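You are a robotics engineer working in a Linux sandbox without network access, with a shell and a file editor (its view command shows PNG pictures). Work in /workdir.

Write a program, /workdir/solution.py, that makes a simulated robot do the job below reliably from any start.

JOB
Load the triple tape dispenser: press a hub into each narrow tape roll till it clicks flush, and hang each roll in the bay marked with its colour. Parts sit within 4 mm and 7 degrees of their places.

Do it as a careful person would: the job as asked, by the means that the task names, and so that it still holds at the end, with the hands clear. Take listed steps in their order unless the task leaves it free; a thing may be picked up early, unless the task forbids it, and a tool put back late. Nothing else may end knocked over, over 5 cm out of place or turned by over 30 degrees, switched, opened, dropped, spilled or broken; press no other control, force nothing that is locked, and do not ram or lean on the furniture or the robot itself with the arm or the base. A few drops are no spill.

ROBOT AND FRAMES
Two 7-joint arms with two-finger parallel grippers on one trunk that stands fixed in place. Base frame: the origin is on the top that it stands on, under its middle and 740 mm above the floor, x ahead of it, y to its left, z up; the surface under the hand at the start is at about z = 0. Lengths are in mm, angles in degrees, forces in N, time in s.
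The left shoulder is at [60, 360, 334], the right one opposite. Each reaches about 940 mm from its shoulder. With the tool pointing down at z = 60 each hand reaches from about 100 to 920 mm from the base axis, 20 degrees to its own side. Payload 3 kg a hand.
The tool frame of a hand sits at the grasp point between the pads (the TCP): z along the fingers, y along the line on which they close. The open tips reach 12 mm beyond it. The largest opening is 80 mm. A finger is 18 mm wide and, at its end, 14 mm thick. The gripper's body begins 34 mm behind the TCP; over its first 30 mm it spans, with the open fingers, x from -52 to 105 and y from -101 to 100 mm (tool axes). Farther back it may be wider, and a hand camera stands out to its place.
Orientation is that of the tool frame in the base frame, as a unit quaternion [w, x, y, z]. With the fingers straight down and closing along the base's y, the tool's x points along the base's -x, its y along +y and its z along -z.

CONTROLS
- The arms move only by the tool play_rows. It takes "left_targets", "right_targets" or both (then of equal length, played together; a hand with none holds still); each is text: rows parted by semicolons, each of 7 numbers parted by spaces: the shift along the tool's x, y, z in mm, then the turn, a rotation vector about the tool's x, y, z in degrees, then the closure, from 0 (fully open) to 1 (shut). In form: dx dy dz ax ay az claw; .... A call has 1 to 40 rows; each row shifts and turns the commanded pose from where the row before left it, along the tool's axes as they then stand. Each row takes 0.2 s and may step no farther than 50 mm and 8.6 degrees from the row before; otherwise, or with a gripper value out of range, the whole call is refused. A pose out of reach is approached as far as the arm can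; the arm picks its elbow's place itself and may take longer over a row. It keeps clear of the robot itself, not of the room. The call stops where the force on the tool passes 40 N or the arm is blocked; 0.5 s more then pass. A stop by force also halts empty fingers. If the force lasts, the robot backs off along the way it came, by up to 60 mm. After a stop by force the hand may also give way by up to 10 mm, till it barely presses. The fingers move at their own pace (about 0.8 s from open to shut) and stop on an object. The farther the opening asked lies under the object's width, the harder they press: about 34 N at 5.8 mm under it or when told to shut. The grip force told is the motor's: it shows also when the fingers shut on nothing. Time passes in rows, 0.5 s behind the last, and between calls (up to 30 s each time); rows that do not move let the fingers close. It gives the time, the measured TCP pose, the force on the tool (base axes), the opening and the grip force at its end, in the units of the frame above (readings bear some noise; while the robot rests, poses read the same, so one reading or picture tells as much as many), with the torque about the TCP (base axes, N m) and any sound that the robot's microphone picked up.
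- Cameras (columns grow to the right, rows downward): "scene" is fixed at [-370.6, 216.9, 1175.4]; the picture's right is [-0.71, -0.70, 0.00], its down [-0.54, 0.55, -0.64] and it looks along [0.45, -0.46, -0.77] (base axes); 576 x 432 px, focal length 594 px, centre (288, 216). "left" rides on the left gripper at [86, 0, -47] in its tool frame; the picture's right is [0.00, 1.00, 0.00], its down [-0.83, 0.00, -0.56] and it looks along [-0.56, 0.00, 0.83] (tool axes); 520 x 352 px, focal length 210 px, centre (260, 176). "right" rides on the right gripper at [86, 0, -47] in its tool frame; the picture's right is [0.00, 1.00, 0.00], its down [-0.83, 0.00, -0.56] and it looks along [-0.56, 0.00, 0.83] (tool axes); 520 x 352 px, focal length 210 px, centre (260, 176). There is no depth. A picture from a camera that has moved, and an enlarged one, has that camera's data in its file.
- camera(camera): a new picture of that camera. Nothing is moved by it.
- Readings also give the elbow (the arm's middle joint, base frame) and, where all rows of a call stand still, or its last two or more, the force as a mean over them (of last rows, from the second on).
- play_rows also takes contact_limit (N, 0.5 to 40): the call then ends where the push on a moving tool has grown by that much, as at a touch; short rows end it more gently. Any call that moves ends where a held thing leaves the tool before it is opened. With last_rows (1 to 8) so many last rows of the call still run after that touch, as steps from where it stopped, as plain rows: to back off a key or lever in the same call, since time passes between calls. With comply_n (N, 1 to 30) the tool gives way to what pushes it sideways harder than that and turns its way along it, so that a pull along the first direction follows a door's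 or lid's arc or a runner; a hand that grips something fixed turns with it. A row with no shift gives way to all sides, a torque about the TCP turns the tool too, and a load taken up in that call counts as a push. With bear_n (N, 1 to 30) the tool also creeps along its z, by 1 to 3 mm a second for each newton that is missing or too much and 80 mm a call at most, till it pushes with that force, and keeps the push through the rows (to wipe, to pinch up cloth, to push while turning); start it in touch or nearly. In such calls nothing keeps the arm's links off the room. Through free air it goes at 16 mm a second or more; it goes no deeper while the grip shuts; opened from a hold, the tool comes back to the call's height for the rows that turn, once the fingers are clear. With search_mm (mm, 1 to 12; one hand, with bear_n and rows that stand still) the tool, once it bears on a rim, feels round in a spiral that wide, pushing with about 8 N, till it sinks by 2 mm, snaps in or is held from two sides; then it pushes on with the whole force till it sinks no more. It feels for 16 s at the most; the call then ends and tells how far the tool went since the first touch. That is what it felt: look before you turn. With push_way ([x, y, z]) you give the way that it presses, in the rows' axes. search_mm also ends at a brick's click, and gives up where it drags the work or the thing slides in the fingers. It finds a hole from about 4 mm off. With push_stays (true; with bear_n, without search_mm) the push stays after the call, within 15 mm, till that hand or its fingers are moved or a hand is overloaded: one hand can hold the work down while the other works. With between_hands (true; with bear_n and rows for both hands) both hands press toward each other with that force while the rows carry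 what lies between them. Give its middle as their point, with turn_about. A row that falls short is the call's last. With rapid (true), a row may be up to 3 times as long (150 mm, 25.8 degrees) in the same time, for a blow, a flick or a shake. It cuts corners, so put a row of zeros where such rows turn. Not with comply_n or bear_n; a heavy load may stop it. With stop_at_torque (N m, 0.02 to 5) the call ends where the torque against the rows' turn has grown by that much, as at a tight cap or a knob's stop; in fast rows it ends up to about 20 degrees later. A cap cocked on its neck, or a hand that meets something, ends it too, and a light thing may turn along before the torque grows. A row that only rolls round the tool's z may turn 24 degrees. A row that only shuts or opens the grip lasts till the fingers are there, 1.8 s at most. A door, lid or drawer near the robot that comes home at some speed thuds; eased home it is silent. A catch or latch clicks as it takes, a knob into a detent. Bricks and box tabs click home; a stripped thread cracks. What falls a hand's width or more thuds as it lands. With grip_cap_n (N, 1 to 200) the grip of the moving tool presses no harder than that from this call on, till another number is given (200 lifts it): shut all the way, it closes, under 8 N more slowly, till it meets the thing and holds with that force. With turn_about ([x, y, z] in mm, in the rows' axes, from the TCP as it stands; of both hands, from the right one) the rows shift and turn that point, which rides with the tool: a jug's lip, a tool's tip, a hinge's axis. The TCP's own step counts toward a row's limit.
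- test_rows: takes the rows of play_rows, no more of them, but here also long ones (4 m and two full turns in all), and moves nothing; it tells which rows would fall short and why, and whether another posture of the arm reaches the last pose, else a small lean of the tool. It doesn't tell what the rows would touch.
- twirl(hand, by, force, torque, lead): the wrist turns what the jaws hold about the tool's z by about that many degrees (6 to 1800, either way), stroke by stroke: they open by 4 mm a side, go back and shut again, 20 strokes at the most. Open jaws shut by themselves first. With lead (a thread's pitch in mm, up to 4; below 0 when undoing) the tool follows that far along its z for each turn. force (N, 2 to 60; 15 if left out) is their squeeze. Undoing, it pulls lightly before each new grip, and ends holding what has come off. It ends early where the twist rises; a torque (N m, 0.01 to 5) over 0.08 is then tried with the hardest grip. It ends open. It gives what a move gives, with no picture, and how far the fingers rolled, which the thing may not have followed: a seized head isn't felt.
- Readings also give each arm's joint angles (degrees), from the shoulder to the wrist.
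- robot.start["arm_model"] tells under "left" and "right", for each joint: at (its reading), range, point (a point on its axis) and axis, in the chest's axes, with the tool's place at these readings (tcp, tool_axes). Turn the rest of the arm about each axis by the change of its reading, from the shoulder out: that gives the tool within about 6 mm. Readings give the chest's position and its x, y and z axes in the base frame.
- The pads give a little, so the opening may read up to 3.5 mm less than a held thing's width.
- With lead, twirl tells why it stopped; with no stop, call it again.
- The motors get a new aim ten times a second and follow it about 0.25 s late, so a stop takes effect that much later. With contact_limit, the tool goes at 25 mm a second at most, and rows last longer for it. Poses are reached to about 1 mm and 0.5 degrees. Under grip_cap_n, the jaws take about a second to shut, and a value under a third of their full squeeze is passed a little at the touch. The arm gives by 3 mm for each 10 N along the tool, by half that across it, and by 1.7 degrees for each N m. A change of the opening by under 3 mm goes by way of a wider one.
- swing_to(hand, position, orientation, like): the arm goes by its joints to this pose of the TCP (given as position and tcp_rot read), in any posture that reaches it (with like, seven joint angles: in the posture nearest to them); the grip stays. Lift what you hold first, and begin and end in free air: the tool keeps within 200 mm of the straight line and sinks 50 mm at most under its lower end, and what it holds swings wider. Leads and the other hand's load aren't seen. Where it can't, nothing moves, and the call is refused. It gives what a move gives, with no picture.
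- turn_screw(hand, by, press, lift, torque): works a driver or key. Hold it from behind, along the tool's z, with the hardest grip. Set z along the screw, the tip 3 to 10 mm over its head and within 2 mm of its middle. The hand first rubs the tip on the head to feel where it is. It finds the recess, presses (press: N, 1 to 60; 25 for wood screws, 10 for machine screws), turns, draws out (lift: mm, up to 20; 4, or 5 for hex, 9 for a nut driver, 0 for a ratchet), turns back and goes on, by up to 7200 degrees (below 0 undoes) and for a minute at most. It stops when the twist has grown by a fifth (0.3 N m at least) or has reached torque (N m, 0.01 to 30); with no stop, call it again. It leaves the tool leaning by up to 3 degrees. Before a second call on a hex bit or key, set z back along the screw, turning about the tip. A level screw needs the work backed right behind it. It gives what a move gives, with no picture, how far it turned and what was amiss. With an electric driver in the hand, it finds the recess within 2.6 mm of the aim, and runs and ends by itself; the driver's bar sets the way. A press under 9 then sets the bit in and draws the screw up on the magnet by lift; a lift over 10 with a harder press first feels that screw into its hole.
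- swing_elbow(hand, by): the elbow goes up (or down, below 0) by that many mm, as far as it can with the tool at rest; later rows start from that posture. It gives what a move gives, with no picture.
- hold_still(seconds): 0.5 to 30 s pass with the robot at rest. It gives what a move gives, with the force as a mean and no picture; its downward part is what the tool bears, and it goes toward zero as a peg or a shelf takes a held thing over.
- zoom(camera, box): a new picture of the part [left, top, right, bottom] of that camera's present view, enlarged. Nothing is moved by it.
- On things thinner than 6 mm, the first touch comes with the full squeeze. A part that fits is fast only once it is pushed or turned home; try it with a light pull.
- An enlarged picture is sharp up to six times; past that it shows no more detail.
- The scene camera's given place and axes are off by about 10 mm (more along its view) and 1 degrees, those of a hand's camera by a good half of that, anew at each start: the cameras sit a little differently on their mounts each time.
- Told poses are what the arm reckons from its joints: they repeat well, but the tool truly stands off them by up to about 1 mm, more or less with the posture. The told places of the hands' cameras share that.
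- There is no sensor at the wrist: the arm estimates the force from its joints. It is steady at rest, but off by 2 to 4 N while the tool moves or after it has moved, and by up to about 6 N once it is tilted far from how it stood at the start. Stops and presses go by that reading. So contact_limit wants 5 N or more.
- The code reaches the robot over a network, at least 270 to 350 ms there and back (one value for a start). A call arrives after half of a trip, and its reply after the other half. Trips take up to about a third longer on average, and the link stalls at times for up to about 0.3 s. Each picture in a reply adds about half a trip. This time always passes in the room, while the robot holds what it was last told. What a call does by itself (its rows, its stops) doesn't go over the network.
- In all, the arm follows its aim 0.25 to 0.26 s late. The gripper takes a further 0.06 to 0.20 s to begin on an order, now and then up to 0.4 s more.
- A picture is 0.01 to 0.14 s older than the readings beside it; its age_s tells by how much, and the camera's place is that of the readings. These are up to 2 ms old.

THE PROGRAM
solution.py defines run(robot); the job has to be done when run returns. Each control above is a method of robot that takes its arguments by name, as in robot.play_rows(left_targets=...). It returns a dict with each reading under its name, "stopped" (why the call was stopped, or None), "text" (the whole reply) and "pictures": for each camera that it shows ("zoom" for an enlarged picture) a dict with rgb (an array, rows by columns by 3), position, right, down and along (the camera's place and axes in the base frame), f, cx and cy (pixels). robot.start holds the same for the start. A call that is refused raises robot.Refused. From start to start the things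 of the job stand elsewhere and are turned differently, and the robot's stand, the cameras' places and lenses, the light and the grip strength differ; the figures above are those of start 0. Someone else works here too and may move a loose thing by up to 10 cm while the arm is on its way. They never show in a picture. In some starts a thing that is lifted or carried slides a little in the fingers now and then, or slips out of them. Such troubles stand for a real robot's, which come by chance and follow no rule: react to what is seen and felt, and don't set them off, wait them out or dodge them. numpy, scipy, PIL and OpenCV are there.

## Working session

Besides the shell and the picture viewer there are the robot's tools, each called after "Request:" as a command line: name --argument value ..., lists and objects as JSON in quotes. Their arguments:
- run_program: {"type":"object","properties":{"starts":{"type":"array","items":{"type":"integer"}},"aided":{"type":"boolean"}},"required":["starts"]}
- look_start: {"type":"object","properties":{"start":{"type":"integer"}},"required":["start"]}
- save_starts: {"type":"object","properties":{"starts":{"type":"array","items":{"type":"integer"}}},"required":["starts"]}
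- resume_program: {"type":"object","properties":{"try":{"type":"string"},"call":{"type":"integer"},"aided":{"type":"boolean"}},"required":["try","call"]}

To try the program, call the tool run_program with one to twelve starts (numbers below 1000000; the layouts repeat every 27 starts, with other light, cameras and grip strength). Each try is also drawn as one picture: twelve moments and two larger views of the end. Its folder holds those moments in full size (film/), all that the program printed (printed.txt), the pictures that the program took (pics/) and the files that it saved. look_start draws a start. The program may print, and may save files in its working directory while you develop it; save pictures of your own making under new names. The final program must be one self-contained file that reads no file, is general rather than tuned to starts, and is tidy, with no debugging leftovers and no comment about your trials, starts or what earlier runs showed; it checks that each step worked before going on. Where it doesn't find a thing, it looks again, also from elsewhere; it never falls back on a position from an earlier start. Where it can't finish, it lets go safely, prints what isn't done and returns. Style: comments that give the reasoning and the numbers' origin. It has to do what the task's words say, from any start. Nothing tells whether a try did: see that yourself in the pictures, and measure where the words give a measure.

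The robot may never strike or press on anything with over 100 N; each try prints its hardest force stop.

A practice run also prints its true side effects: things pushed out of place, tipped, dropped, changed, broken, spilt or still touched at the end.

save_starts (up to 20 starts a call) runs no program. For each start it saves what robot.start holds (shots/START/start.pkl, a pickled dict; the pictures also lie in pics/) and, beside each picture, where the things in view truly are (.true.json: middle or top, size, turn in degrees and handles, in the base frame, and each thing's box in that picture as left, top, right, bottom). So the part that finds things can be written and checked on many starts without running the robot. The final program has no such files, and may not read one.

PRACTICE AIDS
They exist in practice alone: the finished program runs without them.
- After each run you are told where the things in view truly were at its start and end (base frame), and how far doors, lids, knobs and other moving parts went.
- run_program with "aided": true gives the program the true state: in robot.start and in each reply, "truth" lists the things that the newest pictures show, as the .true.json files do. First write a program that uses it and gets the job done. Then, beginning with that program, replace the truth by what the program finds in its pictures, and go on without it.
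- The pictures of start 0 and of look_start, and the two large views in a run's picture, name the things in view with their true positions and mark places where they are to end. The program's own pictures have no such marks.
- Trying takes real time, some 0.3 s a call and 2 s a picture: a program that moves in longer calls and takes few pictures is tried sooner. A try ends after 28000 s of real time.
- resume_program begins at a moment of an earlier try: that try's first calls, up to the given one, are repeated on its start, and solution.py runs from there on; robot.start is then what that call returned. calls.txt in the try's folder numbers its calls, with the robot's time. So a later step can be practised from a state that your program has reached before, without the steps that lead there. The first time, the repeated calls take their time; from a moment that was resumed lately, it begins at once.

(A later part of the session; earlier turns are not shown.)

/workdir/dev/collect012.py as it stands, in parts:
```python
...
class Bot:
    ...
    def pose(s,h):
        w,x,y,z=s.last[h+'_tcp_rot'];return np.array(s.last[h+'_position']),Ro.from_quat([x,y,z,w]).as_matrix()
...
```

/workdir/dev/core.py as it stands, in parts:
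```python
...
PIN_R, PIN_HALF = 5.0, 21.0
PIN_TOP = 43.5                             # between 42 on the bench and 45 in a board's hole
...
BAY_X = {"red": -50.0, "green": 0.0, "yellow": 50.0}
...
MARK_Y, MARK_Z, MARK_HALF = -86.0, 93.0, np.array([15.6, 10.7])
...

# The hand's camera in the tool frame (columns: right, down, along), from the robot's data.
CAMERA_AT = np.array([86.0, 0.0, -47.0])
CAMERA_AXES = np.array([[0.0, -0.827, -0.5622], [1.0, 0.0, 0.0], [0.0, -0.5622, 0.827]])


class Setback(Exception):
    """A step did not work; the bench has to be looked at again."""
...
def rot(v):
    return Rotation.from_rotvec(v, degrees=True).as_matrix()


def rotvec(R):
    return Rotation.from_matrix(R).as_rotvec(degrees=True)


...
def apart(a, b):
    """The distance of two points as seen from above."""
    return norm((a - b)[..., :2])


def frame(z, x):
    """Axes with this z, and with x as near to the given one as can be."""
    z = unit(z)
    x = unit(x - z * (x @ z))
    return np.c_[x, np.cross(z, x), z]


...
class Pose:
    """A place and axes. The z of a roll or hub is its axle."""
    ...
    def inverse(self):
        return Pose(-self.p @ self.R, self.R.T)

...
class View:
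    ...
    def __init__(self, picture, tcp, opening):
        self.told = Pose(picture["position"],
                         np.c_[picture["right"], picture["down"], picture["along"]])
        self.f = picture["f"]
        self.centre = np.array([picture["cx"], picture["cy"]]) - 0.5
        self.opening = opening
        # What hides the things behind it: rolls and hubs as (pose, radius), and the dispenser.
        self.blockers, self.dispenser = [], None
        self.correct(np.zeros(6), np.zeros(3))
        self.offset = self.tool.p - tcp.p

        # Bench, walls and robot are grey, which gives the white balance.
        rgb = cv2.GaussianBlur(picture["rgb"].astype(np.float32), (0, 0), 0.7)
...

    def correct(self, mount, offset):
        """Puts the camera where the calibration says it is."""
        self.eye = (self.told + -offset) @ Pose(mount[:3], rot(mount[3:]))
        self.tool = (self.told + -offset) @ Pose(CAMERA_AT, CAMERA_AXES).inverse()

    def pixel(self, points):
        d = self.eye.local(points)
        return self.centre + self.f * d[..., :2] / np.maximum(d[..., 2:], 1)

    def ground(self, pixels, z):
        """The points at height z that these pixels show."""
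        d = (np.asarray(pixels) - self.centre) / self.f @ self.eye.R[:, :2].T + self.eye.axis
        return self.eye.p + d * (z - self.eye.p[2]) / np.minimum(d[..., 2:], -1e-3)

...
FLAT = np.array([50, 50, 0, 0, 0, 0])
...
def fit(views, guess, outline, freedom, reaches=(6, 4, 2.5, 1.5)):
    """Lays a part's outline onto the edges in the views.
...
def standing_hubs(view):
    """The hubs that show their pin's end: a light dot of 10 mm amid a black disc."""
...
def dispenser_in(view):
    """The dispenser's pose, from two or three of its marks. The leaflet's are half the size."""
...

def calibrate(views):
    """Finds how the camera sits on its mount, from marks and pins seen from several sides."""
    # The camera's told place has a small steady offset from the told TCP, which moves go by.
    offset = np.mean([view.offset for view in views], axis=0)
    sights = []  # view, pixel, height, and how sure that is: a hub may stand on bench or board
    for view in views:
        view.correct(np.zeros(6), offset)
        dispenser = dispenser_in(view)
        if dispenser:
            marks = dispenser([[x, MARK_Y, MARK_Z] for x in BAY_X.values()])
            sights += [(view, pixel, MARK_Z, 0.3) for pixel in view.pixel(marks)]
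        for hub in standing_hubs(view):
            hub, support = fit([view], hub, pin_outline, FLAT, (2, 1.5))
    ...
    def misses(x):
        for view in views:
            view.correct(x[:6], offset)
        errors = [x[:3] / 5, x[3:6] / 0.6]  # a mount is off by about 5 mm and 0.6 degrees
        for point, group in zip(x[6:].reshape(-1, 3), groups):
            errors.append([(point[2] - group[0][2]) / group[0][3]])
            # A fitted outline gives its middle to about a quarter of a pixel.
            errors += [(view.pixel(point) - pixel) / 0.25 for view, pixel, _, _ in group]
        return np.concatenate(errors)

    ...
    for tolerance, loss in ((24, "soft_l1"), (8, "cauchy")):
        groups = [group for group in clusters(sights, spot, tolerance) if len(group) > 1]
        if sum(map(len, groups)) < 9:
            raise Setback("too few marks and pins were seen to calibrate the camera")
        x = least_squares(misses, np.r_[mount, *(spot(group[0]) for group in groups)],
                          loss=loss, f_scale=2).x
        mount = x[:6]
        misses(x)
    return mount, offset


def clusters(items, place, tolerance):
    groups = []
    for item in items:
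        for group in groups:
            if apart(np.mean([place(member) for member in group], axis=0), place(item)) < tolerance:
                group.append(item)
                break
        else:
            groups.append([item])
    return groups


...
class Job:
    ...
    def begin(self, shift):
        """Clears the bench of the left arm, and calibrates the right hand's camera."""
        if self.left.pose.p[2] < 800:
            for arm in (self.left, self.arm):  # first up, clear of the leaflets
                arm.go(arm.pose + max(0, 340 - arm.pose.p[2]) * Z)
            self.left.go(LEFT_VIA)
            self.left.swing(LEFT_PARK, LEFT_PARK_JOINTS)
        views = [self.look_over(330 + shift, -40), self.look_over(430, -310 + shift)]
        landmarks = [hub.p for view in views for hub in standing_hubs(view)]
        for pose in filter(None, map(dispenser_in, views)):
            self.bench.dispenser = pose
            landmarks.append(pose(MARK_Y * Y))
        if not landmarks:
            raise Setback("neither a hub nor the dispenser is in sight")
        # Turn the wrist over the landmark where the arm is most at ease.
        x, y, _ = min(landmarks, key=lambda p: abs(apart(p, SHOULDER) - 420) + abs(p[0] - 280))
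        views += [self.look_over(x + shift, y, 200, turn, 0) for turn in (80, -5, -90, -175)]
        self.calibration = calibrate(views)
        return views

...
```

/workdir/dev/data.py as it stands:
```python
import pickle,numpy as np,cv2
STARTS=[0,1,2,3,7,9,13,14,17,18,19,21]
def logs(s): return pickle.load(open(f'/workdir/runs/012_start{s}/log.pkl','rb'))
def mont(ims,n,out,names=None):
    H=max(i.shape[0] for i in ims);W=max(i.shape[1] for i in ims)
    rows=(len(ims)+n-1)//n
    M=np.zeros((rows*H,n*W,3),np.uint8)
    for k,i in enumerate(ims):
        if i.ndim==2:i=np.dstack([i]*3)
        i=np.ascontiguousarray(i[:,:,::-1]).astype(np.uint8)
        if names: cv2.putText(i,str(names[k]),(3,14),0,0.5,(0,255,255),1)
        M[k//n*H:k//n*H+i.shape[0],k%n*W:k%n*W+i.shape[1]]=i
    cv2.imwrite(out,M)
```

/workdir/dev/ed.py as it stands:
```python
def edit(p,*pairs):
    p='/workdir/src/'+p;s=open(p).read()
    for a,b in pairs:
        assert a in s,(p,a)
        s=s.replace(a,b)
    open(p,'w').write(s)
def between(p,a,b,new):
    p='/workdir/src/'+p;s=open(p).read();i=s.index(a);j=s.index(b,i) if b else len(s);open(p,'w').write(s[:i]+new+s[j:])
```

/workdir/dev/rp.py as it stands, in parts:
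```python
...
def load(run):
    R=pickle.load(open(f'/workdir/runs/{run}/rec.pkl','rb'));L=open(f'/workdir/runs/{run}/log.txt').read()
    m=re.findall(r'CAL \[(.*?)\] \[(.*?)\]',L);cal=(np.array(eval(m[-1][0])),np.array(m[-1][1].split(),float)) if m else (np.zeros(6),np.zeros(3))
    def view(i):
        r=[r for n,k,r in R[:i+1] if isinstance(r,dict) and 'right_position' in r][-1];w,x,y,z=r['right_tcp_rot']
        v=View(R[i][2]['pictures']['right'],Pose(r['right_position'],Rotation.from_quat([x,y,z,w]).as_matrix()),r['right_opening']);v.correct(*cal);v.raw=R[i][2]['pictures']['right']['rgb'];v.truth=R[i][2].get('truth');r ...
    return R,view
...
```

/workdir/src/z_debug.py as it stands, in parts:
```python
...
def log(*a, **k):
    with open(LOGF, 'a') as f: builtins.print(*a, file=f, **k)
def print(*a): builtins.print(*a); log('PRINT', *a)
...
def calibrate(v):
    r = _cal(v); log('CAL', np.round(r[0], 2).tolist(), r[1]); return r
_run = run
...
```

```bash
cd /workdir; cat > /tmp/t.py <<'E'
import sys,glob;sys.path.insert(0,'/workdir/dev')
from rp import *
np.set_printoptions(precision=2)
for f in sorted(glob.glob('runs/02[37]*/rec.pkl')):
    R=pickle.load(open(f,'rb'));A=[];b=[];last=None
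    for n,k,r in R:
        if isinstance(r,dict) and 'right_position' in r:last=r
        if n=='camera':
            p=r['pictures']['right'];T=Pose(p['position'],np.c_[p['right'],p['down'],p['along']]);tool=T@Pose(CAMERA_AT,CAMERA_AXES).inverse()
            A.append(np.c_[T.R,np.eye(3)]);b.append(tool.p-last['right_position'])
    A6=np.concatenate(A[:6]);b6=np.concatenate(b[:6]);A=np.concatenate(A);b=np.concatenate(b)
    x=np.linalg.lstsq(A6,b6,rcond=None)[0];y=np.linalg.lstsq(A6[:,2:],b6,rcond=None)[0];z=np.linalg.lstsq(A6[:,3:],b6,rcond=None)[0];xa=np.linalg.lstsq(A,b,rcond=None)[0]
    print(f[14:17],x,y,'all',xa,np.round([np.std(A@x-b),np.std(A[:,2:]@y-b),np.std(A[:,3:]@z-b),np.std(A@xa-b)],2))
E
python /tmp/t.py
```

```text
110 [ 0.23  0.26 -0.2   0.38  0.82  0.29] [0.2  0.4  0.92 0.75] all [ 0.19  0.4  -0.25  0.31  0.8   0.21] [0.26 0.3  0.3  0.26]
111 [ 0.01  0.61 -0.78  0.72 -0.43 -0.4 ] [ 0.19  0.87 -0.35  0.7 ] all [ 0.05  0.47 -0.27  0.69 -0.36  0.21] [0.3  0.31 0.32 0.26]
113 [ 0.    0.44 -0.2   0.87  0.55  0.24] [0.49 0.98 0.6  1.03] all [-0.03  0.44 -0.15  0.81  0.71  0.38] [0.26 0.3  0.3  0.25]
114 [-0.17  0.29  0.11  0.24 -1.34  0.69] [ 0.57  0.34 -1.35  1.21] all [-0.02  0.31 -0.03  0.28 -1.27  0.61] [0.3  0.32 0.31 0.29]
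116 [ 0.11  0.41 -0.69 -1.1   0.76 -0.07] [-0.05 -1.02  0.84  0.66] all [-0.02  0.34 -0.15 -1.07  0.54  0.42] [0.36 0.34 0.34 0.29]
121 [-0.01  0.47 -0.4  -0.44  0.72 -0.  ] [ 0.35 -0.32  0.77  0.84] all [ 0.02  0.37 -0.26 -0.43  0.71  0.34] [0.29 0.32 0.31 0.28]
122 [ 0.22  0.73 -0.88  0.47  0.54 -0.4 ] [0.28 0.61 0.69 0.91] all [ 0.11  0.38 -0.31  0.74  0.64  0.24] [0.31 0.32 0.32 0.25]
126 [ 0.03  0.52 -0.54  1.12  0.65  0.04] [0.28 1.24 0.73 0.96] all [ 0.03  0.42 -0.24  1.04  0.64  0.39] [0.26 0.3  0.3  0.25]
127 [-0.02  0.58 -0.34 -0.84 -0.62  0.04] [ 0.58 -0.7  -0.55  1.08] all [ 0.04  0.46 -0.24 -0.88 -0.62  0.29] [0.31 0.35 0.33 0.29]
128 [-0.14  0.54 -0.77  0.05 -0.63 -0.35] [ 0.09  0.21 -0.6   0.62] all [-0.07  0.47 -0.38  0.11 -0.71  0.12] [0.28 0.31 0.31 0.26]
133 [-0.    0.38 -0.25 -0.53  0.74  0.21] [ 0.35 -0.44  0.78  0.9 ] all [ 0.03  0.42 -0.26 -0.46  0.79  0.23] [0.25 0.3  0.3  0.25]
134 [-0.14  0.2   0.15  1.05 -0.03  0.71] [ 0.46  1.13 -0.04  1.07] all [-0.1   0.42 -0.16  0.88 -0.1   0.34] [0.29 0.31 0.31 0.27]
216 [ 0.02  0.76 -0.47  0.14  1.12  0.02] [0.72 0.31 1.22 1.37] all [-0.06  0.42 -0.14  0.14  1.02  0.38] [0.29 0.34 0.34 0.25]
217 [0.01 0.37 0.04 0.85 0.17 0.37] [0.62 0.94 0.22 1.03] all [ 0.08  0.27 -0.11  0.96  0.29  0.45] [0.28 0.3  0.28 0.26]
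220 [ 0.12 -0.12  0.92 -0.58 -0.02  1.54] [ 0.74 -0.63 -0.    1.33] all [-0.02  0.36 -0.08 -0.65 -0.2   0.42] [0.38 0.35 0.36 0.28]
223 [-0.01  0.32  0.18  0.94 -0.69  0.65] [ 0.69  1.02 -0.65  1.23] all [-0.13  0.36 -0.28  0.79 -0.7   0.35] [0.32 0.36 0.32 0.27]
225 [-0.25  0.48 -0.35  0.5  -0.72  0.12] [ 0.43  0.67 -0.72  1.  ] all [-0.16  0.31 -0.08  0.64 -0.76  0.46] [0.27 0.31 0.32 0.26]
226 [-0.08  0.43 -0.53  0.15  1.05  0.19] [0.15 0.27 1.08 0.97] all [-0.17  0.35 -0.2   0.16  1.12  0.36] [0.31 0.33 0.34 0.29]
227 [-0.02  0.12  0.06 -0.81  0.37  0.82] [ 0.24 -0.78  0.38  1.03] all [-0.06  0.38 -0.22 -0.82  0.33  0.31] [0.27 0.29 0.3  0.22]
228 [ 0.    0.47 -0.2   0.72  0.2   0.27] [0.54 0.83 0.26 1.11] all [-0.01  0.39 -0.1   0.8   0.14  0.36] [0.29 0.34 0.34 0.28]
231 [ 0.22  0.34 -0.06  1.14  0.02  0.58] [0.46 1.18 0.12 1.18] all [ 0.04  0.33 -0.18  1.16 -0.06  0.48] [0.31 0.34 0.34 0.29]
233 [ 0.1   0.79 -0.51  0.33 -1.04 -0.06] [ 0.73  0.5  -0.91  1.35] all [ 0.03  0.33 -0.1   0.44 -0.93  0.41] [0.33 0.33 0.31 0.27]
237 [-0.02  0.44 13.1   0.23 -1.01  0.65] [13.79  0.34 -0.96  1.44] all [-0.16  0.57 12.77  0.11 -0.95  0.19] [0.27 0.3  3.97 0.25]
239 [ 0.14  0.14  0.19 -0.57  0.8   0.88] [ 0.41 -0.56  0.85  1.12] all [ 0.02  0.31 -0.11 -0.63  0.91  0.49] [0.28 0.29 0.3  0.27]
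```

```bash
cd /workdir; cat > /tmp/t.py <<'E'
import sys,glob;sys.path.insert(0,'/workdir/dev')
from rp import *
np.set_printoptions(precision=2)
for f in sorted(glob.glob('runs/027*/rec.pkl')):
    R=pickle.load(open(f,'rb'));A=[];b=[];last=None
    for n,k,r in R:
        if isinstance(r,dict) and 'right_position' in r:last=r
        if n=='camera':
            p=r['pictures']['right'];T=Pose(p['position'],np.c_[p['right'],p['down'],p['along']]);tool=T@Pose(CAMERA_AT,CAMERA_AXES).inverse()
            w,x,y,z=last['right_tcp_rot'];b.append(rotvec(tool.R.T@Rotation.from_quat([x,y,z,w]).as_matrix()))
    b=np.array(b);print(f[14:17],b[:6].mean(0),b.mean(0),b.std(0))
E
python /tmp/t.py; grep -n "CAMERA_A\|\.correct(\|\.offset\|calibration" src/*.py dev/*.py | grep -v "^dev/core"
```

```text
216 [ 0.01  0.01 -0.05] [0.01 0.   0.  ] [0.08 0.07 0.09]
217 [ 0.02 -0.01 -0.11] [-0.05  0.03 -0.02] [0.1  0.09 0.11]
220 [-0.03  0.06 -0.11] [ 0.01  0.05 -0.01] [0.08 0.07 0.1 ]
223 [ 0.03  0.02 -0.21] [ 0.07  0.07 -0.1 ] [0.11 0.08 0.1 ]
225 [ 0.02 -0.05 -0.07] [-0.   -0.02 -0.07] [0.12 0.09 0.09]
226 [ 0.06 -0.01 -0.15] [ 0.02 -0.02 -0.09] [0.11 0.08 0.08]
227 [-0.06  0.01 -0.12] [ 0.02  0.04 -0.  ] [0.09 0.07 0.1 ]
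228 [ 0.05 -0.02 -0.14] [ 0.07  0.01 -0.03] [0.1  0.08 0.09]
231 [0.   0.06 0.04] [0.04 0.06 0.09] [0.1  0.07 0.1 ]
233 [ 0.    0.01 -0.03] [-0.04 -0.03 -0.01] [0.12 0.08 0.12]
237 [ 0.06  0.01 -0.08] [ 0.05 -0.05 -0.02] [0.12 0.08 0.07]
239 [ 0.02 -0.01 -0.01] [ 0.03 -0.01  0.05] [0.11 0.11 0.1 ]
src/a_base.py:45:CAMERA_AT = np.array([86.0, 0.0, -47.0])
src/a_base.py:46:CAMERA_AXES = np.array([[0.0, -0.827, -0.5622], [1.0, 0.0, 0.0], [0.0, -0.5622, 0.827]])
src/b_vision.py:20:        self.correct(np.zeros(6), np.zeros(3))
src/b_vision.py:21:        self.offset = self.tool.p - tcp.p
src/b_vision.py:55:        """Puts the camera where the calibration says it is."""
src/b_vision.py:57:        self.tool = (self.told + -offset) @ Pose(CAMERA_AT, CAMERA_AXES).inverse()
src/d_bench.py:237:    offset = np.mean([view.offset for view in views], axis=0)
src/d_bench.py:240:        view.correct(np.zeros(6), offset)
src/d_bench.py:252:            view.correct(x[:6], offset)
src/e_job.py:20:        self.calibration = None
src/e_job.py:53:        if self.calibration:
src/e_job.py:54:            self.view.correct(*self.calibration)
src/e_job.py:110:        self.calibration = calibrate(views)
src/e_job.py:515:                job.survey(() if job.calibration else job.begin(shift), shift)
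dev/res114.py:5:    b.dispenser=Pose([309,30,0],rot(-81*Z));self.calibration=(np.array([-2.98, 1.84, 8.86, -0.08, 0.03, -0.29]),np.array([0.3,-1.3,0.7]))
dev/res114.py:6:    log('CAL', np.round(self.calibration[0], 2).tolist(), self.calibration[1])
dev/res76.py:5:    b.dispenser=Pose([291,-370,0],rot(-95*Z));self.calibration=(np.array([-1.88, 1.45, 13.29, -0.3, 0.4, 0.01]),np.array([-0.7,-0.1,0.7]))
dev/res76.py:6:    log('CAL', np.round(self.calibration[0], 2).tolist(), self.calibration[1])
dev/rp.py:11:        v=View(R[i][2]['pictures']['right'],Pose(r['right_position'],Rotation.from_quat([x,y,z,w]).as_matrix()),r['right_opening']);v.correct(*cal);v.raw=R[i][2]['pictures']['right']['rgb'];v.truth=R[i][2].get('truth');return v
dev/t_det.py:8:        v=View(e['pic'],Pose(*e['pose']),80);v.correct(C['mount']-np.r_[np.array([0,0,0])@CAMERA_AXES,0,0,0],C['shift']);v.raw=e['pic']['rgb'];out.append(v)
dev/t_yel.py:14:v=View(pic,Pose(),9);v.correct(np.array([5.57,4.34,-0.34,-0.15,0.52,-0.2]),np.array([-.6,-.5,.6]));v.raw=pic['rgb'];D.append((v,np.array([288,-182,24.]),wb(v.raw)))
```

```bash
cd /workdir; cp -r src src_v4; cat dev/ed.py; cat build.sh; cat dev/sum.py
```

```text
def edit(p,*pairs):
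    p='/workdir/src/'+p;s=open(p).read()
    for a,b in pairs:
        assert a in s,(p,a)
        s=s.replace(a,b)
    open(p,'w').write(s)
def between(p,a,b,new):
    p='/workdir/src/'+p;s=open(p).read();i=s.index(a);j=s.index(b,i) if b else len(s);open(p,'w').write(s[:i]+new+s[j:])
#!/bin/bash
cd /workdir
cat src/a_base.py src/b_vision.py src/c_motion.py src/d_bench.py src/e_job.py > dev/core.py
if [ "$1" = final ]; then cp dev/core.py solution.py; else cat dev/core.py src/z_debug.py $1 > solution.py; fi
python -c "import solution" && wc -l solution.py
"""summary of runs: python dev/sum.py 019"""
import sys,glob,pickle,re,numpy as np
for d in sorted(glob.glob(f'/workdir/runs/{sys.argv[1]}_*'),key=lambda d:int(d.split('start')[-1])):
    try:L=open(d+'/log.txt').read().split('\n');R=pickle.load(open(d+'/rec.pkl','rb'))
    except Exception as e:print(d,e);continue
    steps=''.join({'survey':'S','put':'c','press':'p','hang':'h','let_go':'!'}.get(l.split()[1],'') for l in L if l.startswith('> '))
    print(d.split('/')[-1],int(d.split('start')[-1])%27,steps,'elbow',min(r['right_elbow'][1] for n,k,r in R if isinstance(r,dict) and 'right_elbow' in r))
    call=0
    for l in L:
        m=re.match(r'   (\d+) ',l)
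        if m:call=m.group(1)
        if l.startswith(('PRINT','REFUSED','  TB')) or 'leant' in l or ('heard' in l and 'snap' not in l):print('    ',call,re.sub(' +',' ',l)[:210])
```

```bash
cd /workdir/dev; cat > /tmp/e.py <<'E'
import sys;sys.path.insert(0,'/workdir/dev')
from ed import *
edit('a_base.py',('''
# The hand's camera in the tool frame (columns: right, down, along), from the robot's data.
CAMERA_AT = np.array([86.0, 0.0, -47.0])
CAMERA_AXES = np.array([[0.0, -0.827, -0.5622], [1.0, 0.0, 0.0], [0.0, -0.5622, 0.827]])
''',''))
edit('b_vision.py',('''        self.correct(np.zeros(6), np.zeros(3))
        self.offset = self.tool.p - tcp.p
''',''),
('''        self.f = picture["f"]
''','''        self.eye, self.tool = self.told, tcp
        self.f = picture["f"]
'''),
('def correct(self, mount, offset):','def correct(self, mount, offset, to_tool):'),
('"""Puts the camera where the calibration says it is."""','"""Puts the camera and the tool where the calibration says they are."""'),
('@ Pose(CAMERA_AT, CAMERA_AXES).inverse()','@ to_tool'))
edit('d_bench.py',('''def calibrate(views):''','''def relate_readings(views):
    """How the told TCP, which moves go by, follows from the camera's told pose.

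    Gives their steady offset of about 1 mm in the base frame, and the tool's pose in the
    camera's frame. Turning the hand between the views tells the two apart.
    """
    terms = np.concatenate([np.c_[-np.eye(3), view.told.R] for view in views])
    gaps = np.concatenate([view.tool.p - view.told.p for view in views])
    offset, place = np.linalg.lstsq(terms, gaps, rcond=None)[0].reshape(2, 3)
    axes = Rotation.from_matrix([view.told.R.T @ view.tool.R for view in views]).mean()
    return offset, Pose(place, axes.as_matrix())


def calibrate(views):'''),
('''    # The camera's told place has a small steady offset from the told TCP, which moves go by.
    offset = np.mean([view.offset for view in views], axis=0)
''','''    readings = relate_readings(views)
'''),
('view.correct(np.zeros(6), offset)','view.correct(np.zeros(6), *readings)'),
('view.correct(x[:6], offset)','view.correct(x[:6], *readings)'),
('''        errors = [x[:3] / 5, x[3:6] / 0.6]  # a mount is off by about 5 mm and 0.6 degrees
''','''        # A mount is off by about 5 mm, more along the view, and by 0.6 degrees.
        errors = [x[:3] / [5, 5, 10], x[3:6] / 0.6]
'''),
('return mount, offset','return (mount, *readings)'))
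edit('z_debug.py',("log('CAL', np.round(r[0], 2).tolist(), r[1]); return r","log('CAL', np.round(r[0], 2).tolist(), r[1], 'TOOL', np.round(np.r_[r[2].p, rotvec(r[2].R)], 3).tolist()); return r"))
E
python /tmp/e.py; cd ..; ./build.sh
python - <<'E'
import re
p='/workdir/dev/rp.py';s=open(p).read()
s=s.replace("    def view(i):","""    t=re.findall(r'TOOL \\[(.*?)\\]',L)
    if t:t=np.array(eval(t[-1]));cal=(*cal,Pose(t[:3],rot(t[3:])))
    else:cal=(*cal,Pose([86,0,-47],[[0.0, -0.827, -0.5622], [1.0, 0.0, 0.0], [0.0, -0.5622, 0.827]]).inverse())
    def view(i,raw=False):""").replace("v.correct(*cal);","raw or v.correct(*cal);")
open(p,'w').write(s)
E
cat > /tmp/t.py <<'E'
import sys,glob;sys.path.insert(0,'/workdir/dev')
import core
from rp import *
from multiprocessing import Pool
np.set_printoptions(precision=2)
_ls=core.least_squares
last=[None]
def ls(f,x,**k):
    r=_ls(f,x,**k)
    if 'loss' in k:last[0]=r
    return r
core.least_squares=ls
def one(f):
    R,view=load(f.split('/')[1]);I=[i for i,(n,k,r) in enumerate(R) if n=='camera'][:6]
    m,o,t=calibrate([view(i,True) for i in I]);r=last[0];res=abs(r.fun[6:]);J=r.jac;sd=np.sqrt(np.diag(np.linalg.inv(J.T@J)))[:6]
    return f'{f[14:17]} {m} {o} n{len(res)} >2:{(res>2).mean():.2f} >4:{(res>4).mean():.2f} med {np.median(res):.2f} sd {sd}'
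for l in Pool(4).map(one,sorted(glob.glob('runs/02[37]*/rec.pkl'))):print(l)
E
nproc; python /tmp/t.py
```

```text
1727 solution.py
2
110 [-0.9  -3.91  0.74 -0.09 -0.02  0.44] [0.38 0.82 0.29] n46 >2:0.00 >4:0.00 med 0.19 sd [0.21 0.32 0.47 0.09 0.06 0.05]
111 [ 1.28  2.26 -2.04 -0.06  0.46  0.59] [ 0.72 -0.43 -0.4 ] n58 >2:0.00 >4:0.00 med 0.38 sd [0.18 0.32 0.4  0.08 0.05 0.04]
113 [-3.    1.86 -2.25  0.38  0.12 -0.13] [0.87 0.55 0.24] n53 >2:0.00 >4:0.00 med 0.31 sd [0.19 0.3  0.45 0.08 0.06 0.04]
114 [-3.    1.82  8.94 -0.09  0.04 -0.3 ] [ 0.24 -1.34  0.69] n40 >2:0.00 >4:0.00 med 0.24 sd [0.26 0.4  0.92 0.11 0.1  0.12]
116 [-4.23 -2.25 -0.92 -0.56 -0.19 -0.03] [-1.1   0.76 -0.07] n51 >2:0.00 >4:0.00 med 0.28 sd [0.16 0.33 0.45 0.08 0.04 0.04]
121 [-0.12  1.28 -6.01 -0.14  0.05 -0.15] [-0.44  0.72 -0.  ] n66 >2:0.00 >4:0.00 med 0.28 sd [0.23 0.24 0.22 0.05 0.04 0.04]
122 [-1.53  3.31 14.14 -0.1   0.13 -0.53] [ 0.47  0.54 -0.4 ] n55 >2:0.00 >4:0.00 med 0.22 sd [0.16 0.24 0.39 0.07 0.05 0.05]
126 [-1.74  4.59  2.21  0.27  0.62  0.15] [1.12 0.65 0.04] n53 >2:0.00 >4:0.00 med 0.21 sd [0.2  0.33 0.5  0.08 0.06 0.04]
127 [ 4.03 -2.04  5.96 -0.1   0.7  -0.68] [-0.84 -0.62  0.04] n44 >2:0.00 >4:0.00 med 0.30 sd [0.17 0.3  0.49 0.07 0.05 0.04]
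128 [ 5.55  1.04 -7.04  0.24  0.68 -0.41] [ 0.05 -0.63 -0.35] n53 >2:0.00 >4:0.00 med 0.17 sd [0.24 0.28 0.5  0.07 0.06 0.04]
133 [ 2.66 -2.38  5.43 -0.36  0.4  -0.4 ] [-0.53  0.74  0.21] n53 >2:0.00 >4:0.00 med 0.27 sd [0.19 0.28 0.4  0.08 0.05 0.05]
134 [  3.85   0.77 -10.91   0.66   0.23  -0.6 ] [ 1.05 -0.03  0.71] n53 >2:0.00 >4:0.00 med 0.24 sd [0.22 0.28 0.48 0.07 0.06 0.04]
216 [ 0.01  2.99  3.1   0.41  0.33 -0.14] [0.14 1.12 0.02] n42 >2:0.00 >4:0.00 med 0.19 sd [0.38 0.96 0.66 0.14 0.07 0.06]
217 [ 2.46  0.68 25.31  0.26  0.02  0.03] [0.85 0.17 0.37] n31 >2:0.00 >4:0.00 med 0.31 sd [0.35 0.96 0.76 0.13 0.08 0.07]
220 [-0.78  1.94 -6.42  0.07 -0.14 -0.3 ] [-0.58 -0.02  1.54] n50 >2:0.00 >4:0.00 med 0.22 sd [0.33 0.62 0.29 0.11 0.07 0.07]
223 [-1.88 -5.69  1.43 -0.63 -0.13  0.02] [ 0.94 -0.69  0.65] n46 >2:0.00 >4:0.00 med 0.32 sd [0.43 0.84 0.53 0.13 0.11 0.08]
225 [-4.92  1.85 -2.13 -0.08 -0.2  -0.2 ] [ 0.5  -0.72  0.12] n58 >2:0.03 >4:0.00 med 0.48 sd [0.27 0.5  0.26 0.1  0.06 0.07]
226 [ 1.45  6.16 -4.74 -0.07 -0.31  0.31] [0.15 1.05 0.19] n56 >2:0.00 >4:0.00 med 0.20 sd [0.36 0.5  0.34 0.08 0.07 0.05]
227 [  4.57  -1.13 -13.6    0.12   0.07   0.68] [-0.81  0.37  0.82] n60 >2:0.00 >4:0.00 med 0.31 sd [0.42 0.58 0.37 0.09 0.09 0.05]
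228 [ 4.6  -3.72  1.7   0.12  0.11 -0.33] [0.72 0.2  0.27] n51 >2:0.00 >4:0.00 med 0.24 sd [0.15 0.29 0.34 0.07 0.04 0.05]
231 [ 5.22  2.26 -0.08  0.24  0.18  0.09] [1.14 0.02 0.58] n56 >2:0.05 >4:0.02 med 0.37 sd [0.36 0.54 0.32 0.09 0.07 0.07]
233 [-0.32 -6.78  0.17  0.05  0.35  0.29] [ 0.33 -1.04 -0.06] n45 >2:0.00 >4:0.00 med 0.27 sd [0.42 0.62 0.34 0.09 0.09 0.05]
237 [  5.54  -0.91 -27.71  -0.96  -0.37   0.12] [ 0.23 -1.01  0.65] n27 >2:0.00 >4:0.00 med 0.29 sd [0.47 1.47 0.97 0.21 0.1  0.09]
239 [ 1.28  2.75 -6.78  0.03  0.22 -0.16] [-0.57  0.8   0.88] n56 >2:0.00 >4:0.00 med 0.35 sd [0.26 0.44 0.28 0.08 0.05 0.08]
```

```bash
cd /workdir/dev; cat > /tmp/e.py <<'E'
import sys;sys.path.insert(0,'/workdir/dev')
from ed import *
between('d_bench.py','def calibrate(views):','def clusters(','''def landmarks(view):
    """The marks and pins in a view, as (view, pixel, height, how sure that height is)."""
    if dispenser := dispenser_in(view):
        for x in BAY_X.values():
            yield view, view.pixel(dispenser([x, MARK_Y, MARK_Z])), MARK_Z, 0.3
    for hub in standing_hubs(view):
        hub, support = fit([view], hub, pin_outline, FLAT, (2, 1.5))
        if support > 0.8:  # it may stand on the bench or on a board
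            yield view, view.pixel(hub(PIN_HALF * Z)), PIN_TOP, 3.0


def calibrate(views):
    """Finds how the camera sits on its mount, from marks and pins seen from several sides."""
    readings = relate_readings(views)

    def corrected(mount):
        for view in views:
            view.correct(mount, *readings)
        return views

    def sights(mount):
        return [sight for view in corrected(mount) for sight in landmarks(view)]

    def spot(sight):
        return sight[0].ground(sight[1], sight[2])

    def misses(x):
        corrected(x[:6])
        # A mount is off by about 5 mm, twice that along the view, and by 0.6 degrees.
        errors = [x[:3] / [5, 5, 10], x[3:6] / 0.6]
        for point, group in zip(x[6:].reshape(-1, 3), groups):
            errors.append([(point[2] - group[0][2]) / group[0][3]])
            # A fitted outline gives its middle to about a quarter of a pixel.
            errors += [(view.pixel(point) - pixel) / 0.25 for view, pixel, _, _ in group]
        return np.concatenate(errors)

    # Landmarks are known by their size, so the search begins at the range that shows the most.
    mount = max((np.r_[along * Z, 0 * Z] for along in (0, -22, 22)), key=lambda m: len(sights(m)))
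    for tolerance, loss in ((24, "soft_l1"), (8, "cauchy")):
        groups = [group for group in clusters(sights(mount), spot, tolerance) if len(group) > 1]
        if sum(map(len, groups)) < 9:
            raise Setback("too few marks and pins were seen to calibrate the camera")
        x = least_squares(misses, np.r_[mount, *(spot(group[0]) for group in groups)],
                          loss=loss, f_scale=2).x
        mount = x[:6]
    if (abs(misses(x)) > 3).mean() > 0.15:
        raise Setback("the views do not agree on how the camera sits")
    return (mount, *readings)


''')
edit('e_job.py',('''        landmarks = [hub.p for view in views for hub in standing_hubs(view)]
''','''        things = [hub.p for view in views for hub in standing_hubs(view)]
'''),('landmarks.append','things.append'),('if not landmarks','if not things'),('min(landmarks','min(things'),('over the landmark where','over the one where'))
E
python /tmp/e.py; cd ..; ./build.sh
cat > dev/t_cal.py <<'E'
import sys,glob,time;sys.path.insert(0,'/workdir/dev')
import core
from rp import *
from multiprocessing import Pool
np.set_printoptions(precision=1)
_ls=core.least_squares
last=[None]
def ls(f,x,**k):
    r=_ls(f,x,**k)
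    if 'loss' in k:last[0]=r
    return r
core.least_squares=ls
def one(f):
    R,view=load(f.split('/')[1]);I=[i for i,(n,k,r) in enumerate(R) if n=='camera'][:6]
    t0=time.process_time();m0,o,t=calibrate([view(i,True) for i in I]);out=f'{f[14:17]} {m0} n{len(last[0].fun)-6} {time.process_time()-t0:.1f}s'
    for e in ([8,-8,-42],[-10,9,-12],[9,9,13],[-8,8,42]):
        V=[view(i,True) for i in I];d=m0[:3]-e
        for v in V:v.told=v.eye=v.told@Pose(d)
        out+=f' | h{sum(len(standing_hubs(v)) for v in V[:2])} d{sum(dispenser_in(v) is not None for v in V[:2])}'
        try:m=calibrate(V)[0];out+=f' {m[:3]-e} n{len(last[0].fun)-6}'
        except Setback as s:out+=' FAIL '+str(s)[:10]
    return out
for l in Pool(2).imap(one,sorted(glob.glob('runs/02[37]*/rec.pkl'))):print(l,flush=True)
E
export OMP_NUM_THREADS=1 OPENBLAS_NUM_THREADS=1; time python dev/t_cal.py
```

```text
1736 solution.py
110 [-1.  -3.9  0.8 -0.1 -0.   0.4] n46 4.0s | h0 d0 [-0. -0.  0.] n46 | h0 d2 [-0. -0.  0.] n46 | h0 d2 [-0.  -0.1 -0. ] n46 | h1 d0 [ 0. -0. -0.] n46
111 [ 1.1  2.2 -1.9 -0.1  0.5  0.6] n58 5.5s | h2 d0 [ 0.   0.1 -0. ] n58 | h1 d2 [ 0.   0.  -0.1] n58 | h2 d2 [-0.  -0.  -0.1] n58 | h1 d0 [ 0.   0.  -0.1] n58
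113 [-3.   1.9 -2.2  0.4  0.1 -0.1] n53 4.7s | h1 d0 FAIL too few ma | h0 d2 [-0. -0.  0.] n53 | h1 d2 [ 0. -0.  0.] n53 | h0 d0 [-0. -0.  0.] n53
114 [-3.   1.7  9.2 -0.1  0.1 -0.3] n45 4.1s | h1 d0 [-0.   0.   0.1] n45 | h0 d1 [-0. -0.  0.] n45 | h1 d1 [-0. -0.  0.] n45 | h0 d0 [ 0.1  0.1 -0.3] n40
116 [-4.2 -2.3 -1.  -0.6 -0.2 -0. ] n51 4.8s | h1 d0 [-0.  0.  0.] n51 | h0 d2 [-0. -0.  0.] n51 | h1 d2 [-0. -0.  0.] n51 | h0 d0 FAIL too few ma
121 [-0.1  1.3 -6.  -0.1  0.  -0.2] n66 7.1s | h5 d0 [-0.1  0.   0.1] n66 | h5 d2 [-0. -0.  0.] n66 | h5 d2 [-0.  0.  0.] n66 | h5 d0 [ 0. -0. -0.] n66
122 [-1.4  3.4 14.1 -0.1  0.1 -0.5] n57 5.2s | h2 d0 [-0.  -0.   0.1] n57 | h2 d2 [-0.  0.  0.] n57 | h2 d2 [-0.  -0.1  0. ] n57 | h1 d0 [-0. -0.  0.] n57
126 [-1.9  4.6  2.3  0.3  0.7  0.1] n53 5.5s | h2 d0 [-0.  0.  0.] n53 | h2 d2 [-0.  0.  0.] n53 | h2 d2 [-0.  0.  0.] n53 | h2 d0 [ 0.  0. -0.] n53
127 [ 3.8 -2.1  6.1 -0.1  0.7 -0.7] n46 4.7s | h0 d0 [ 0.1  0.  -0. ] n44 | h0 d2 [ 0.1  0.  -0. ] n49 | h0 d2 [-0. -0.  0.] n46 | h0 d0 [ 0. -0. -0.] n46
128 [ 5.4  0.9 -6.9  0.2  0.7 -0.4] n51 5.5s | h1 d0 [ 0. -0. -0.] n51 | h0 d2 [ 0.1 -0.  -0. ] n51 | h1 d2 [ 0. -0. -0.] n51 | h0 d0 [ 0.1  0.  -0.1] n51
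133 [ 2.7 -2.3  5.4 -0.3  0.4 -0.4] n53 4.9s | h0 d0 FAIL too few ma | h0 d2 [-0.  -0.1  0. ] n53 | h0 d2 [-0.  -0.   0.1] n53 | h0 d0 [ 0. -0. -0.] n53
134 [  3.8   1.  -10.8   0.7   0.2  -0.6] n51 5.1s | h2 d0 FAIL too few ma | h1 d2 [ 0.1  0.  -0.2] n51 | h1 d2 [ 0.  0. -0.] n51 | h0 d0 [ 0.1  0.  -0.2] n51
216 [-0.1  2.9  3.2  0.4  0.3 -0.1] n42 6.2s | h6 d0 [-0.   0.2 -0.1] n42 | h6 d1 [ 0.1 -0.1  0. ] n42 | h6 d1 [-0.  -0.1  0. ] n42 | h6 d0 [ 0.1  0.  -0.1] n42
217 [ 2.5  0.6 25.5  0.3 -0.   0. ] n52 6.2s | h5 d0 FAIL too few ma | h5 d2 [-0.  0. -0.] n54 | h5 d2 [-0. -0.  0.] n52 | h5 d0 [ 0.1 -0.  -0. ] n52
220 [-0.8  1.9 -6.4  0.1 -0.1 -0.3] n50 7.0s | h6 d0 [-0.   0.2  0. ] n50 | h6 d1 [0. 0. 0.] n50 | h6 d1 [-0.  0. -0.] n50 | h6 d0 [ 0. -0.  0.] n50
223 [-1.9 -5.7  1.5 -0.6 -0.1 -0. ] n48 7.9s | h6 d0 [-0.  0. -0.] n46 | h6 d1 [ 0.1 -0.2  0. ] n46 | h6 d1 [ 0.  -0.1 -0. ] n46 | h6 d0 [ 0.1 -0.2  0. ] n46
225 [-4.7  1.5 -2.2 -0.1 -0.2 -0.2] n58 7.3s | h6 d0 [-0.   0.1 -0. ] n58 | h6 d1 [ 0.7 -0.2 -0.9] n29 | h6 d1 [-0.  0. -0.] n58 | h6 d0 [ 0.  -0.1  0. ] n58
226 [ 1.4  6.2 -4.7 -0.1 -0.3  0.3] n56 7.6s | h6 d0 [-0.   0.1 -0. ] n56 | h6 d2 [ 0.  0. -0.] n56 | h6 d2 [-0.  0. -0.] n56 | h6 d0 [ 0.1 -0.1 -0. ] n56
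227 [  4.8  -1.3 -13.7   0.1  -0.    0.7] n60 8.4s | h6 d0 FAIL too few ma | h6 d2 [ 0.2 -0.3 -0.1] n60 | h6 d2 [ 0.  -0.1 -0. ] n60 | h6 d0 [-0.3  0.1 -0.1] n60
228 [ 4.6 -3.7  1.7  0.1  0.1 -0.3] n51 5.2s | h3 d0 [0. 0. 0.] n51 | h3 d2 [ 0. -0.  0.] n51 | h3 d2 [-0. -0.  0.] n51 | h2 d0 [ 0. -0. -0.] n51
231 [5.6 1.9 0.  0.2 0.1 0. ] n50 7.2s | h6 d0 [-0.   0.1 -0.1] n50 | h6 d1 [ 0.1 -0.1  0. ] n50 | h6 d1 [-0. -0.  0.] n50 | h6 d0 [-0.  -0.1 -0. ] n50
233 [-0.3 -6.9  0.2  0.   0.3  0.3] n45 6.8s | h5 d0 FAIL too few ma | h5 d2 [ 0.1 -0.1  0. ] n45 | h5 d2 [-0.  -0.1  0. ] n45 | h5 d0 [ 0.1 -0.2  0. ] n45
237 [  5.7  -0.5 -28.2  -0.9  -0.4   0.1] n54 7.2s | h6 d0 [0.  0.1 0.1] n54 | h6 d2 [ 4.2 -8.2  8.1] n32 | h6 d2 [-2.1 -3.9  3.1] n32 | h6 d0 [-0.2 -0.5  0.8] n28
239 [ 1.3  2.9 -6.7  0.1  0.2 -0.1] n56 7.6s | h6 d0 [-0.   0.1 -0. ] n56 | h6 d1 [ 0. -0. -0.] n56 | h6 d1 [-0.   0.1 -0. ] n56 | h6 d0 [-0.  0. -0.] n56
real	6m47.350s
user	12m53.442s
sys	0m9.678s
```

```bash
cd /workdir/dev; cat > /tmp/e.py <<'E'
import sys;sys.path.insert(0,'/workdir/dev')
from ed import *
between('d_bench.py','def landmarks(view):','def clusters(','''# A mark (with its colour) or the end of a hub's pin, as one view shows it.
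Sight = collections.namedtuple("Sight", "view pixel height colour")


def landmarks(view):
    if dispenser := dispenser_in(view):
        for colour, x in BAY_X.items():
            yield Sight(view, view.pixel(dispenser([x, MARK_Y, MARK_Z])), MARK_Z, colour)
    for hub in standing_hubs(view):
        hub, support = fit([view], hub, pin_outline, FLAT, (2, 1.5))
        if support > 0.8:
            yield Sight(view, view.pixel(hub(PIN_HALF * Z)), PIN_TOP, None)


def calibrate(views):
    """Finds how the camera sits on its mount, from marks and pins seen from several sides."""
    readings = relate_readings(views)

    def corrected(mount):
        for view in views:
            view.correct(mount, *readings)
        return views

    def sights_with(mount):
        return [sight for view in corrected(mount) for sight in landmarks(view)]

    def spot(sight):
        return sight.view.ground(sight.pixel, sight.height)

    def misses(x):
        corrected(x[:6])
        # A mount is off by about 5 mm, twice that along the view, and by 0.6 degrees.
        errors = [x[:3] / [5, 5, 10], x[3:6] / 0.6]
        for point, group in zip(x[6:].reshape(-1, 3), groups):
            # A pin's height is the less sure one, as a hub may stand on the bench or on a board.
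            errors.append([(point[2] - group[0].height) / (0.3 if group[0].colour else 3)])
            # A fitted outline gives its middle to about a quarter of a pixel.
            errors += [(sight.view.pixel(point) - sight.pixel) / 0.25 for sight in group]
        return np.concatenate(errors)

    # Landmarks are known by their size, so the search begins at the range that shows the most.
    mount = max((np.r_[along * Z, 0 * Z] for along in (0, -16, 16, -32, 32)),
                key=lambda mount: len(sights_with(mount)))
    for tolerance, loss in ((45, "soft_l1"), (8, "cauchy")):
        sights = sights_with(mount)
        groups = [group for colour in (*BAY_X, None)
                  for group in clusters([s for s in sights if s.colour == colour], spot, tolerance)
                  if len(group) > 1]
        if sum(map(len, groups)) < 9:
            raise Setback("too few marks and pins were seen to calibrate the camera")
        x = least_squares(misses, np.r_[mount, *(spot(group[0]) for group in groups)],
                          loss=loss, f_scale=2).x
        mount = x[:6]
    if (abs(misses(x)) > 3).mean() > 0.15 or max(map(len, groups)) < 4:
        raise Setback("the views do not agree on how the camera sits")
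    return (mount, *readings)


''')
edit('e_job.py',('''        things = [hub.p for''','''        for view in views:  # new tries also allow for a camera that is far off along its view
            view.eye = view.told @ Pose(shift * Z)
        things = [hub.p for'''))
E
python /tmp/e.py; cd ..; ./build.sh
sed -i 's/for e in (\[8,-8,-42\],\[-10,9,-12\],\[9,9,13\],\[-8,8,42\])/for e in ([8,-8,-42],[-12,11,-8],[-8,8,42])/' dev/t_cal.py
export OMP_NUM_THREADS=1 OPENBLAS_NUM_THREADS=1; time python dev/t_cal.py
```

```text
1746 solution.py
110 [-1.  -3.9  0.8 -0.1 -0.   0.4] n46 5.3s | h0 d0 [-0. -0.  0.] n46 | h0 d2 [ 0. -0.  0.] n46 | h1 d0 [-0. -0.  0.] n46
111 [ 1.2  2.2 -2.  -0.1  0.5  0.6] n58 7.9s | h2 d0 [-0.  0. -0.] n58 | h1 d2 [-0. -0.  0.] n58 | h1 d0 [0. 0. 0.] n58
113 [-3.   1.9 -2.2  0.4  0.1 -0.1] n53 6.4s | h1 d0 [-0.  0.  0.] n53 | h0 d2 [-0. -0. -0.] n53 | h0 d0 [-0. -0. -0.] n53
114 [-3.   1.7  9.2 -0.1  0.1 -0.3] n45 5.4s | h1 d0 [-0.  -0.   0.1] n45 | h0 d1 [ 0. -0. -0.] n45 | h0 d0 [ 0. -0. -0.] n45
116 [-4.1 -2.3 -1.  -0.6 -0.2 -0. ] n51 6.3s | h1 d0 [-0.  0.  0.] n51 | h0 d2 [-0.  -0.   0.1] n51 | h0 d0 [-0. -0.  0.] n51
121 [-0.1  1.3 -6.  -0.1  0.  -0.2] n66 9.7s | h5 d0 [-0.  0.  0.] n66 | h5 d2 [-0.  0.  0.] n66 | h5 d0 [ 0. -0. -0.] n66
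122 [-1.4  3.4 14.1 -0.1  0.1 -0.5] n57 6.9s | h2 d0 [-0.   0.   0.1] n57 | h2 d2 [-0.  -0.   0.1] n57 | h1 d0 [0. 0. 0.] n57
126 [-1.9  4.6  2.3  0.3  0.7  0.1] n53 7.9s | h2 d0 [-0.  0.  0.] n53 | h2 d2 [-0. -0.  0.] n53 | h2 d0 [-0.  0. -0.] n53
127 [ 3.9 -2.1  6.1 -0.1  0.7 -0.7] n46 6.0s | h0 d0 [0. 0. 0.] n44 | h0 d2 [-0.  -0.   0.1] n46 | h0 d0 [0. 0. 0.] n44
128 [ 5.4  0.9 -6.9  0.2  0.7 -0.4] n51 7.5s | h1 d0 [ 0. -0. -0.] n51 | h0 d2 [ 0.1  0.  -0. ] n51 | h0 d0 [ 0.1  0.1 -0.1] n51
133 [ 2.7 -2.3  5.4 -0.3  0.4 -0.4] n53 6.8s | h0 d0 [-0.  0.  0.] n53 | h0 d2 [ 0. -0. -0.] n53 | h0 d0 [ 0.  -0.1 -0. ] n53
134 [  3.8   1.  -10.8   0.7   0.2  -0.6] n51 7.6s | h2 d0 [ 0.1  0.  -0.1] n51 | h0 d2 [ 0.  -0.  -0.1] n51 | h0 d0 [ 0.1  0.  -0.1] n51
216 [-0.   2.9  3.1  0.4  0.3 -0.1] n42 9.4s | h6 d0 [ 0.   0.2 -0.1] n42 | h6 d1 [ 0.1 -0.2  0.1] n42 | h6 d0 [ 0.  -0.1  0. ] n42
217 [ 2.5  0.6 25.5  0.3 -0.   0. ] n52 8.4s | h5 d0 [-0.  0.  0.] n52 | h5 d2 [ 0.  -0.1  0. ] n52 | h5 d0 [ 0.1 -0.1 -0. ] n52
220 [-0.8  1.9 -6.4  0.1 -0.1 -0.3] n50 10.0s | h6 d0 [-0.   0.1 -0. ] n50 | h6 d1 [ 0. -0.  0.] n50 | h6 d0 [ 0. -0.  0.] n50
223 [-1.9 -5.6  1.4 -0.6 -0.1  0. ] n46 10.3s | h6 d0 [-0.  0.  0.] n46 | h6 d1 [ 0.  -0.3  0.1] n46 | h6 d0 [ 0.1 -0.3  0.1] n46
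225 [-4.7  1.5 -2.2 -0.1 -0.2 -0.2] n58 9.5s | h6 d0 [-0.  0. -0.] n58 | h6 d1 [-0.  -0.1  0. ] n58 | h6 d0 [-0.  0.  0.] n58
226 [ 1.5  6.2 -4.8 -0.1 -0.3  0.3] n56 10.1s | h6 d0 [-0.1  0.1 -0. ] n56 | h6 d2 [ 0. -0. -0.] n56 | h7 d0 [ 0. -0. -0.] n56
227 [  4.8  -1.3 -13.7   0.1  -0.    0.7] n60 10.6s | h6 d0 [-0.1  0.1  0. ] n60 | h6 d2 [-0.2  0.1  0. ] n60 | h6 d0 [-0.  -0.1 -0.1] n60
228 [ 4.6 -3.7  1.7  0.1  0.1 -0.3] n51 6.6s | h3 d0 [0. 0. 0.] n51 | h3 d2 [ 0. -0.  0.] n51 | h2 d0 [ 0. -0.  0.] n51
231 [5.6 2.  0.  0.2 0.1 0. ] n50 9.3s | h6 d0 [-0.   0.3  0. ] n50 | h6 d1 [ 0.1 -0.1  0.1] n50 | h6 d0 [0.1 0.1 0. ] n50
233 [-0.3 -6.9  0.2  0.   0.3  0.3] n45 8.4s | h5 d0 [-0.1  0.   0. ] n45 | h5 d2 [ 0.1 -0.2  0. ] n45 | h5 d0 [ 0.1 -0.1 -0. ] n45
237 [  5.7  -0.4 -28.2  -0.9  -0.4   0.1] n54 9.3s | h6 d0 [-0.  0.  0.] n54 | h6 d2 [ 0.1 -0.1 -0. ] n54 | h6 d0 [ 0.  -0.1  0. ] n54
239 [ 1.3  2.9 -6.7  0.1  0.2 -0.1] n56 9.6s | h6 d0 [-0.   0.2 -0. ] n56 | h6 d1 [-0.  -0.1 -0. ] n56 | h6 d0 [ 0. -0. -0.] n56
real	7m1.016s
user	13m16.536s
sys	0m11.365s
```

```bash
cd /workdir; python dev/sum.py 027 | grep -v "^     " ; grep -n "PRINT" runs/027_start223/log.txt
```

```text
027_start216 0 ScccpppchchchS elbow -605.8
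027_start217 1 Sc!!ccpppchchchS elbow -494.1
027_start220 4 ScccpppchchchS elbow -577.9
027_start223 7 S!!cc!Sccpppchchch!S!S!!ShS elbow -553.0
027_start225 9 ScccpppchchchS elbow -550.9
027_start226 10 Sc!S!!cccp!Spp!Sppc!Sch!Sc!ShchchS elbow -546.1
027_start227 11 Scccppp!Spchc!Shch!ShS elbow -558.9
027_start228 12 Sccpp!Sppch!Schch!SchS elbow -450.8
027_start231 15 ScccpppchchchS elbow -565.1
027_start233 17 ScccpppchchchS elbow -521.0
027_start237 21 S!cccp!cp!!cp!Scc!cp!cp!!cp!!cp!!cp!Sc!ccp!cp!cp!cp!cp!cp!cp!cp!cp!cp!cp!cp!cp!cp!!c!cp!!cp!!!!cp!cp!cp!cp!cp!cp! elbow -541.0
027_start239 23 ScccpppchchchS elbow -533.1
47:PRINT Setback: the red roll has moved
63:PRINT Setback: the red roll has moved
112:PRINT Setback: the green roll does not sit in the hand as it should
473:PRINT Setback: the right hand did not get there (stopped in row 1 (right hand): the held thing left the tool; the commanded pose is now the measured one)
517:PRINT Setback: the fingers met something on the way to the yellow roll
571:PRINT Setback: the yellow roll has moved
588:PRINT Setback: the fingers met something on the way to the yellow roll
```

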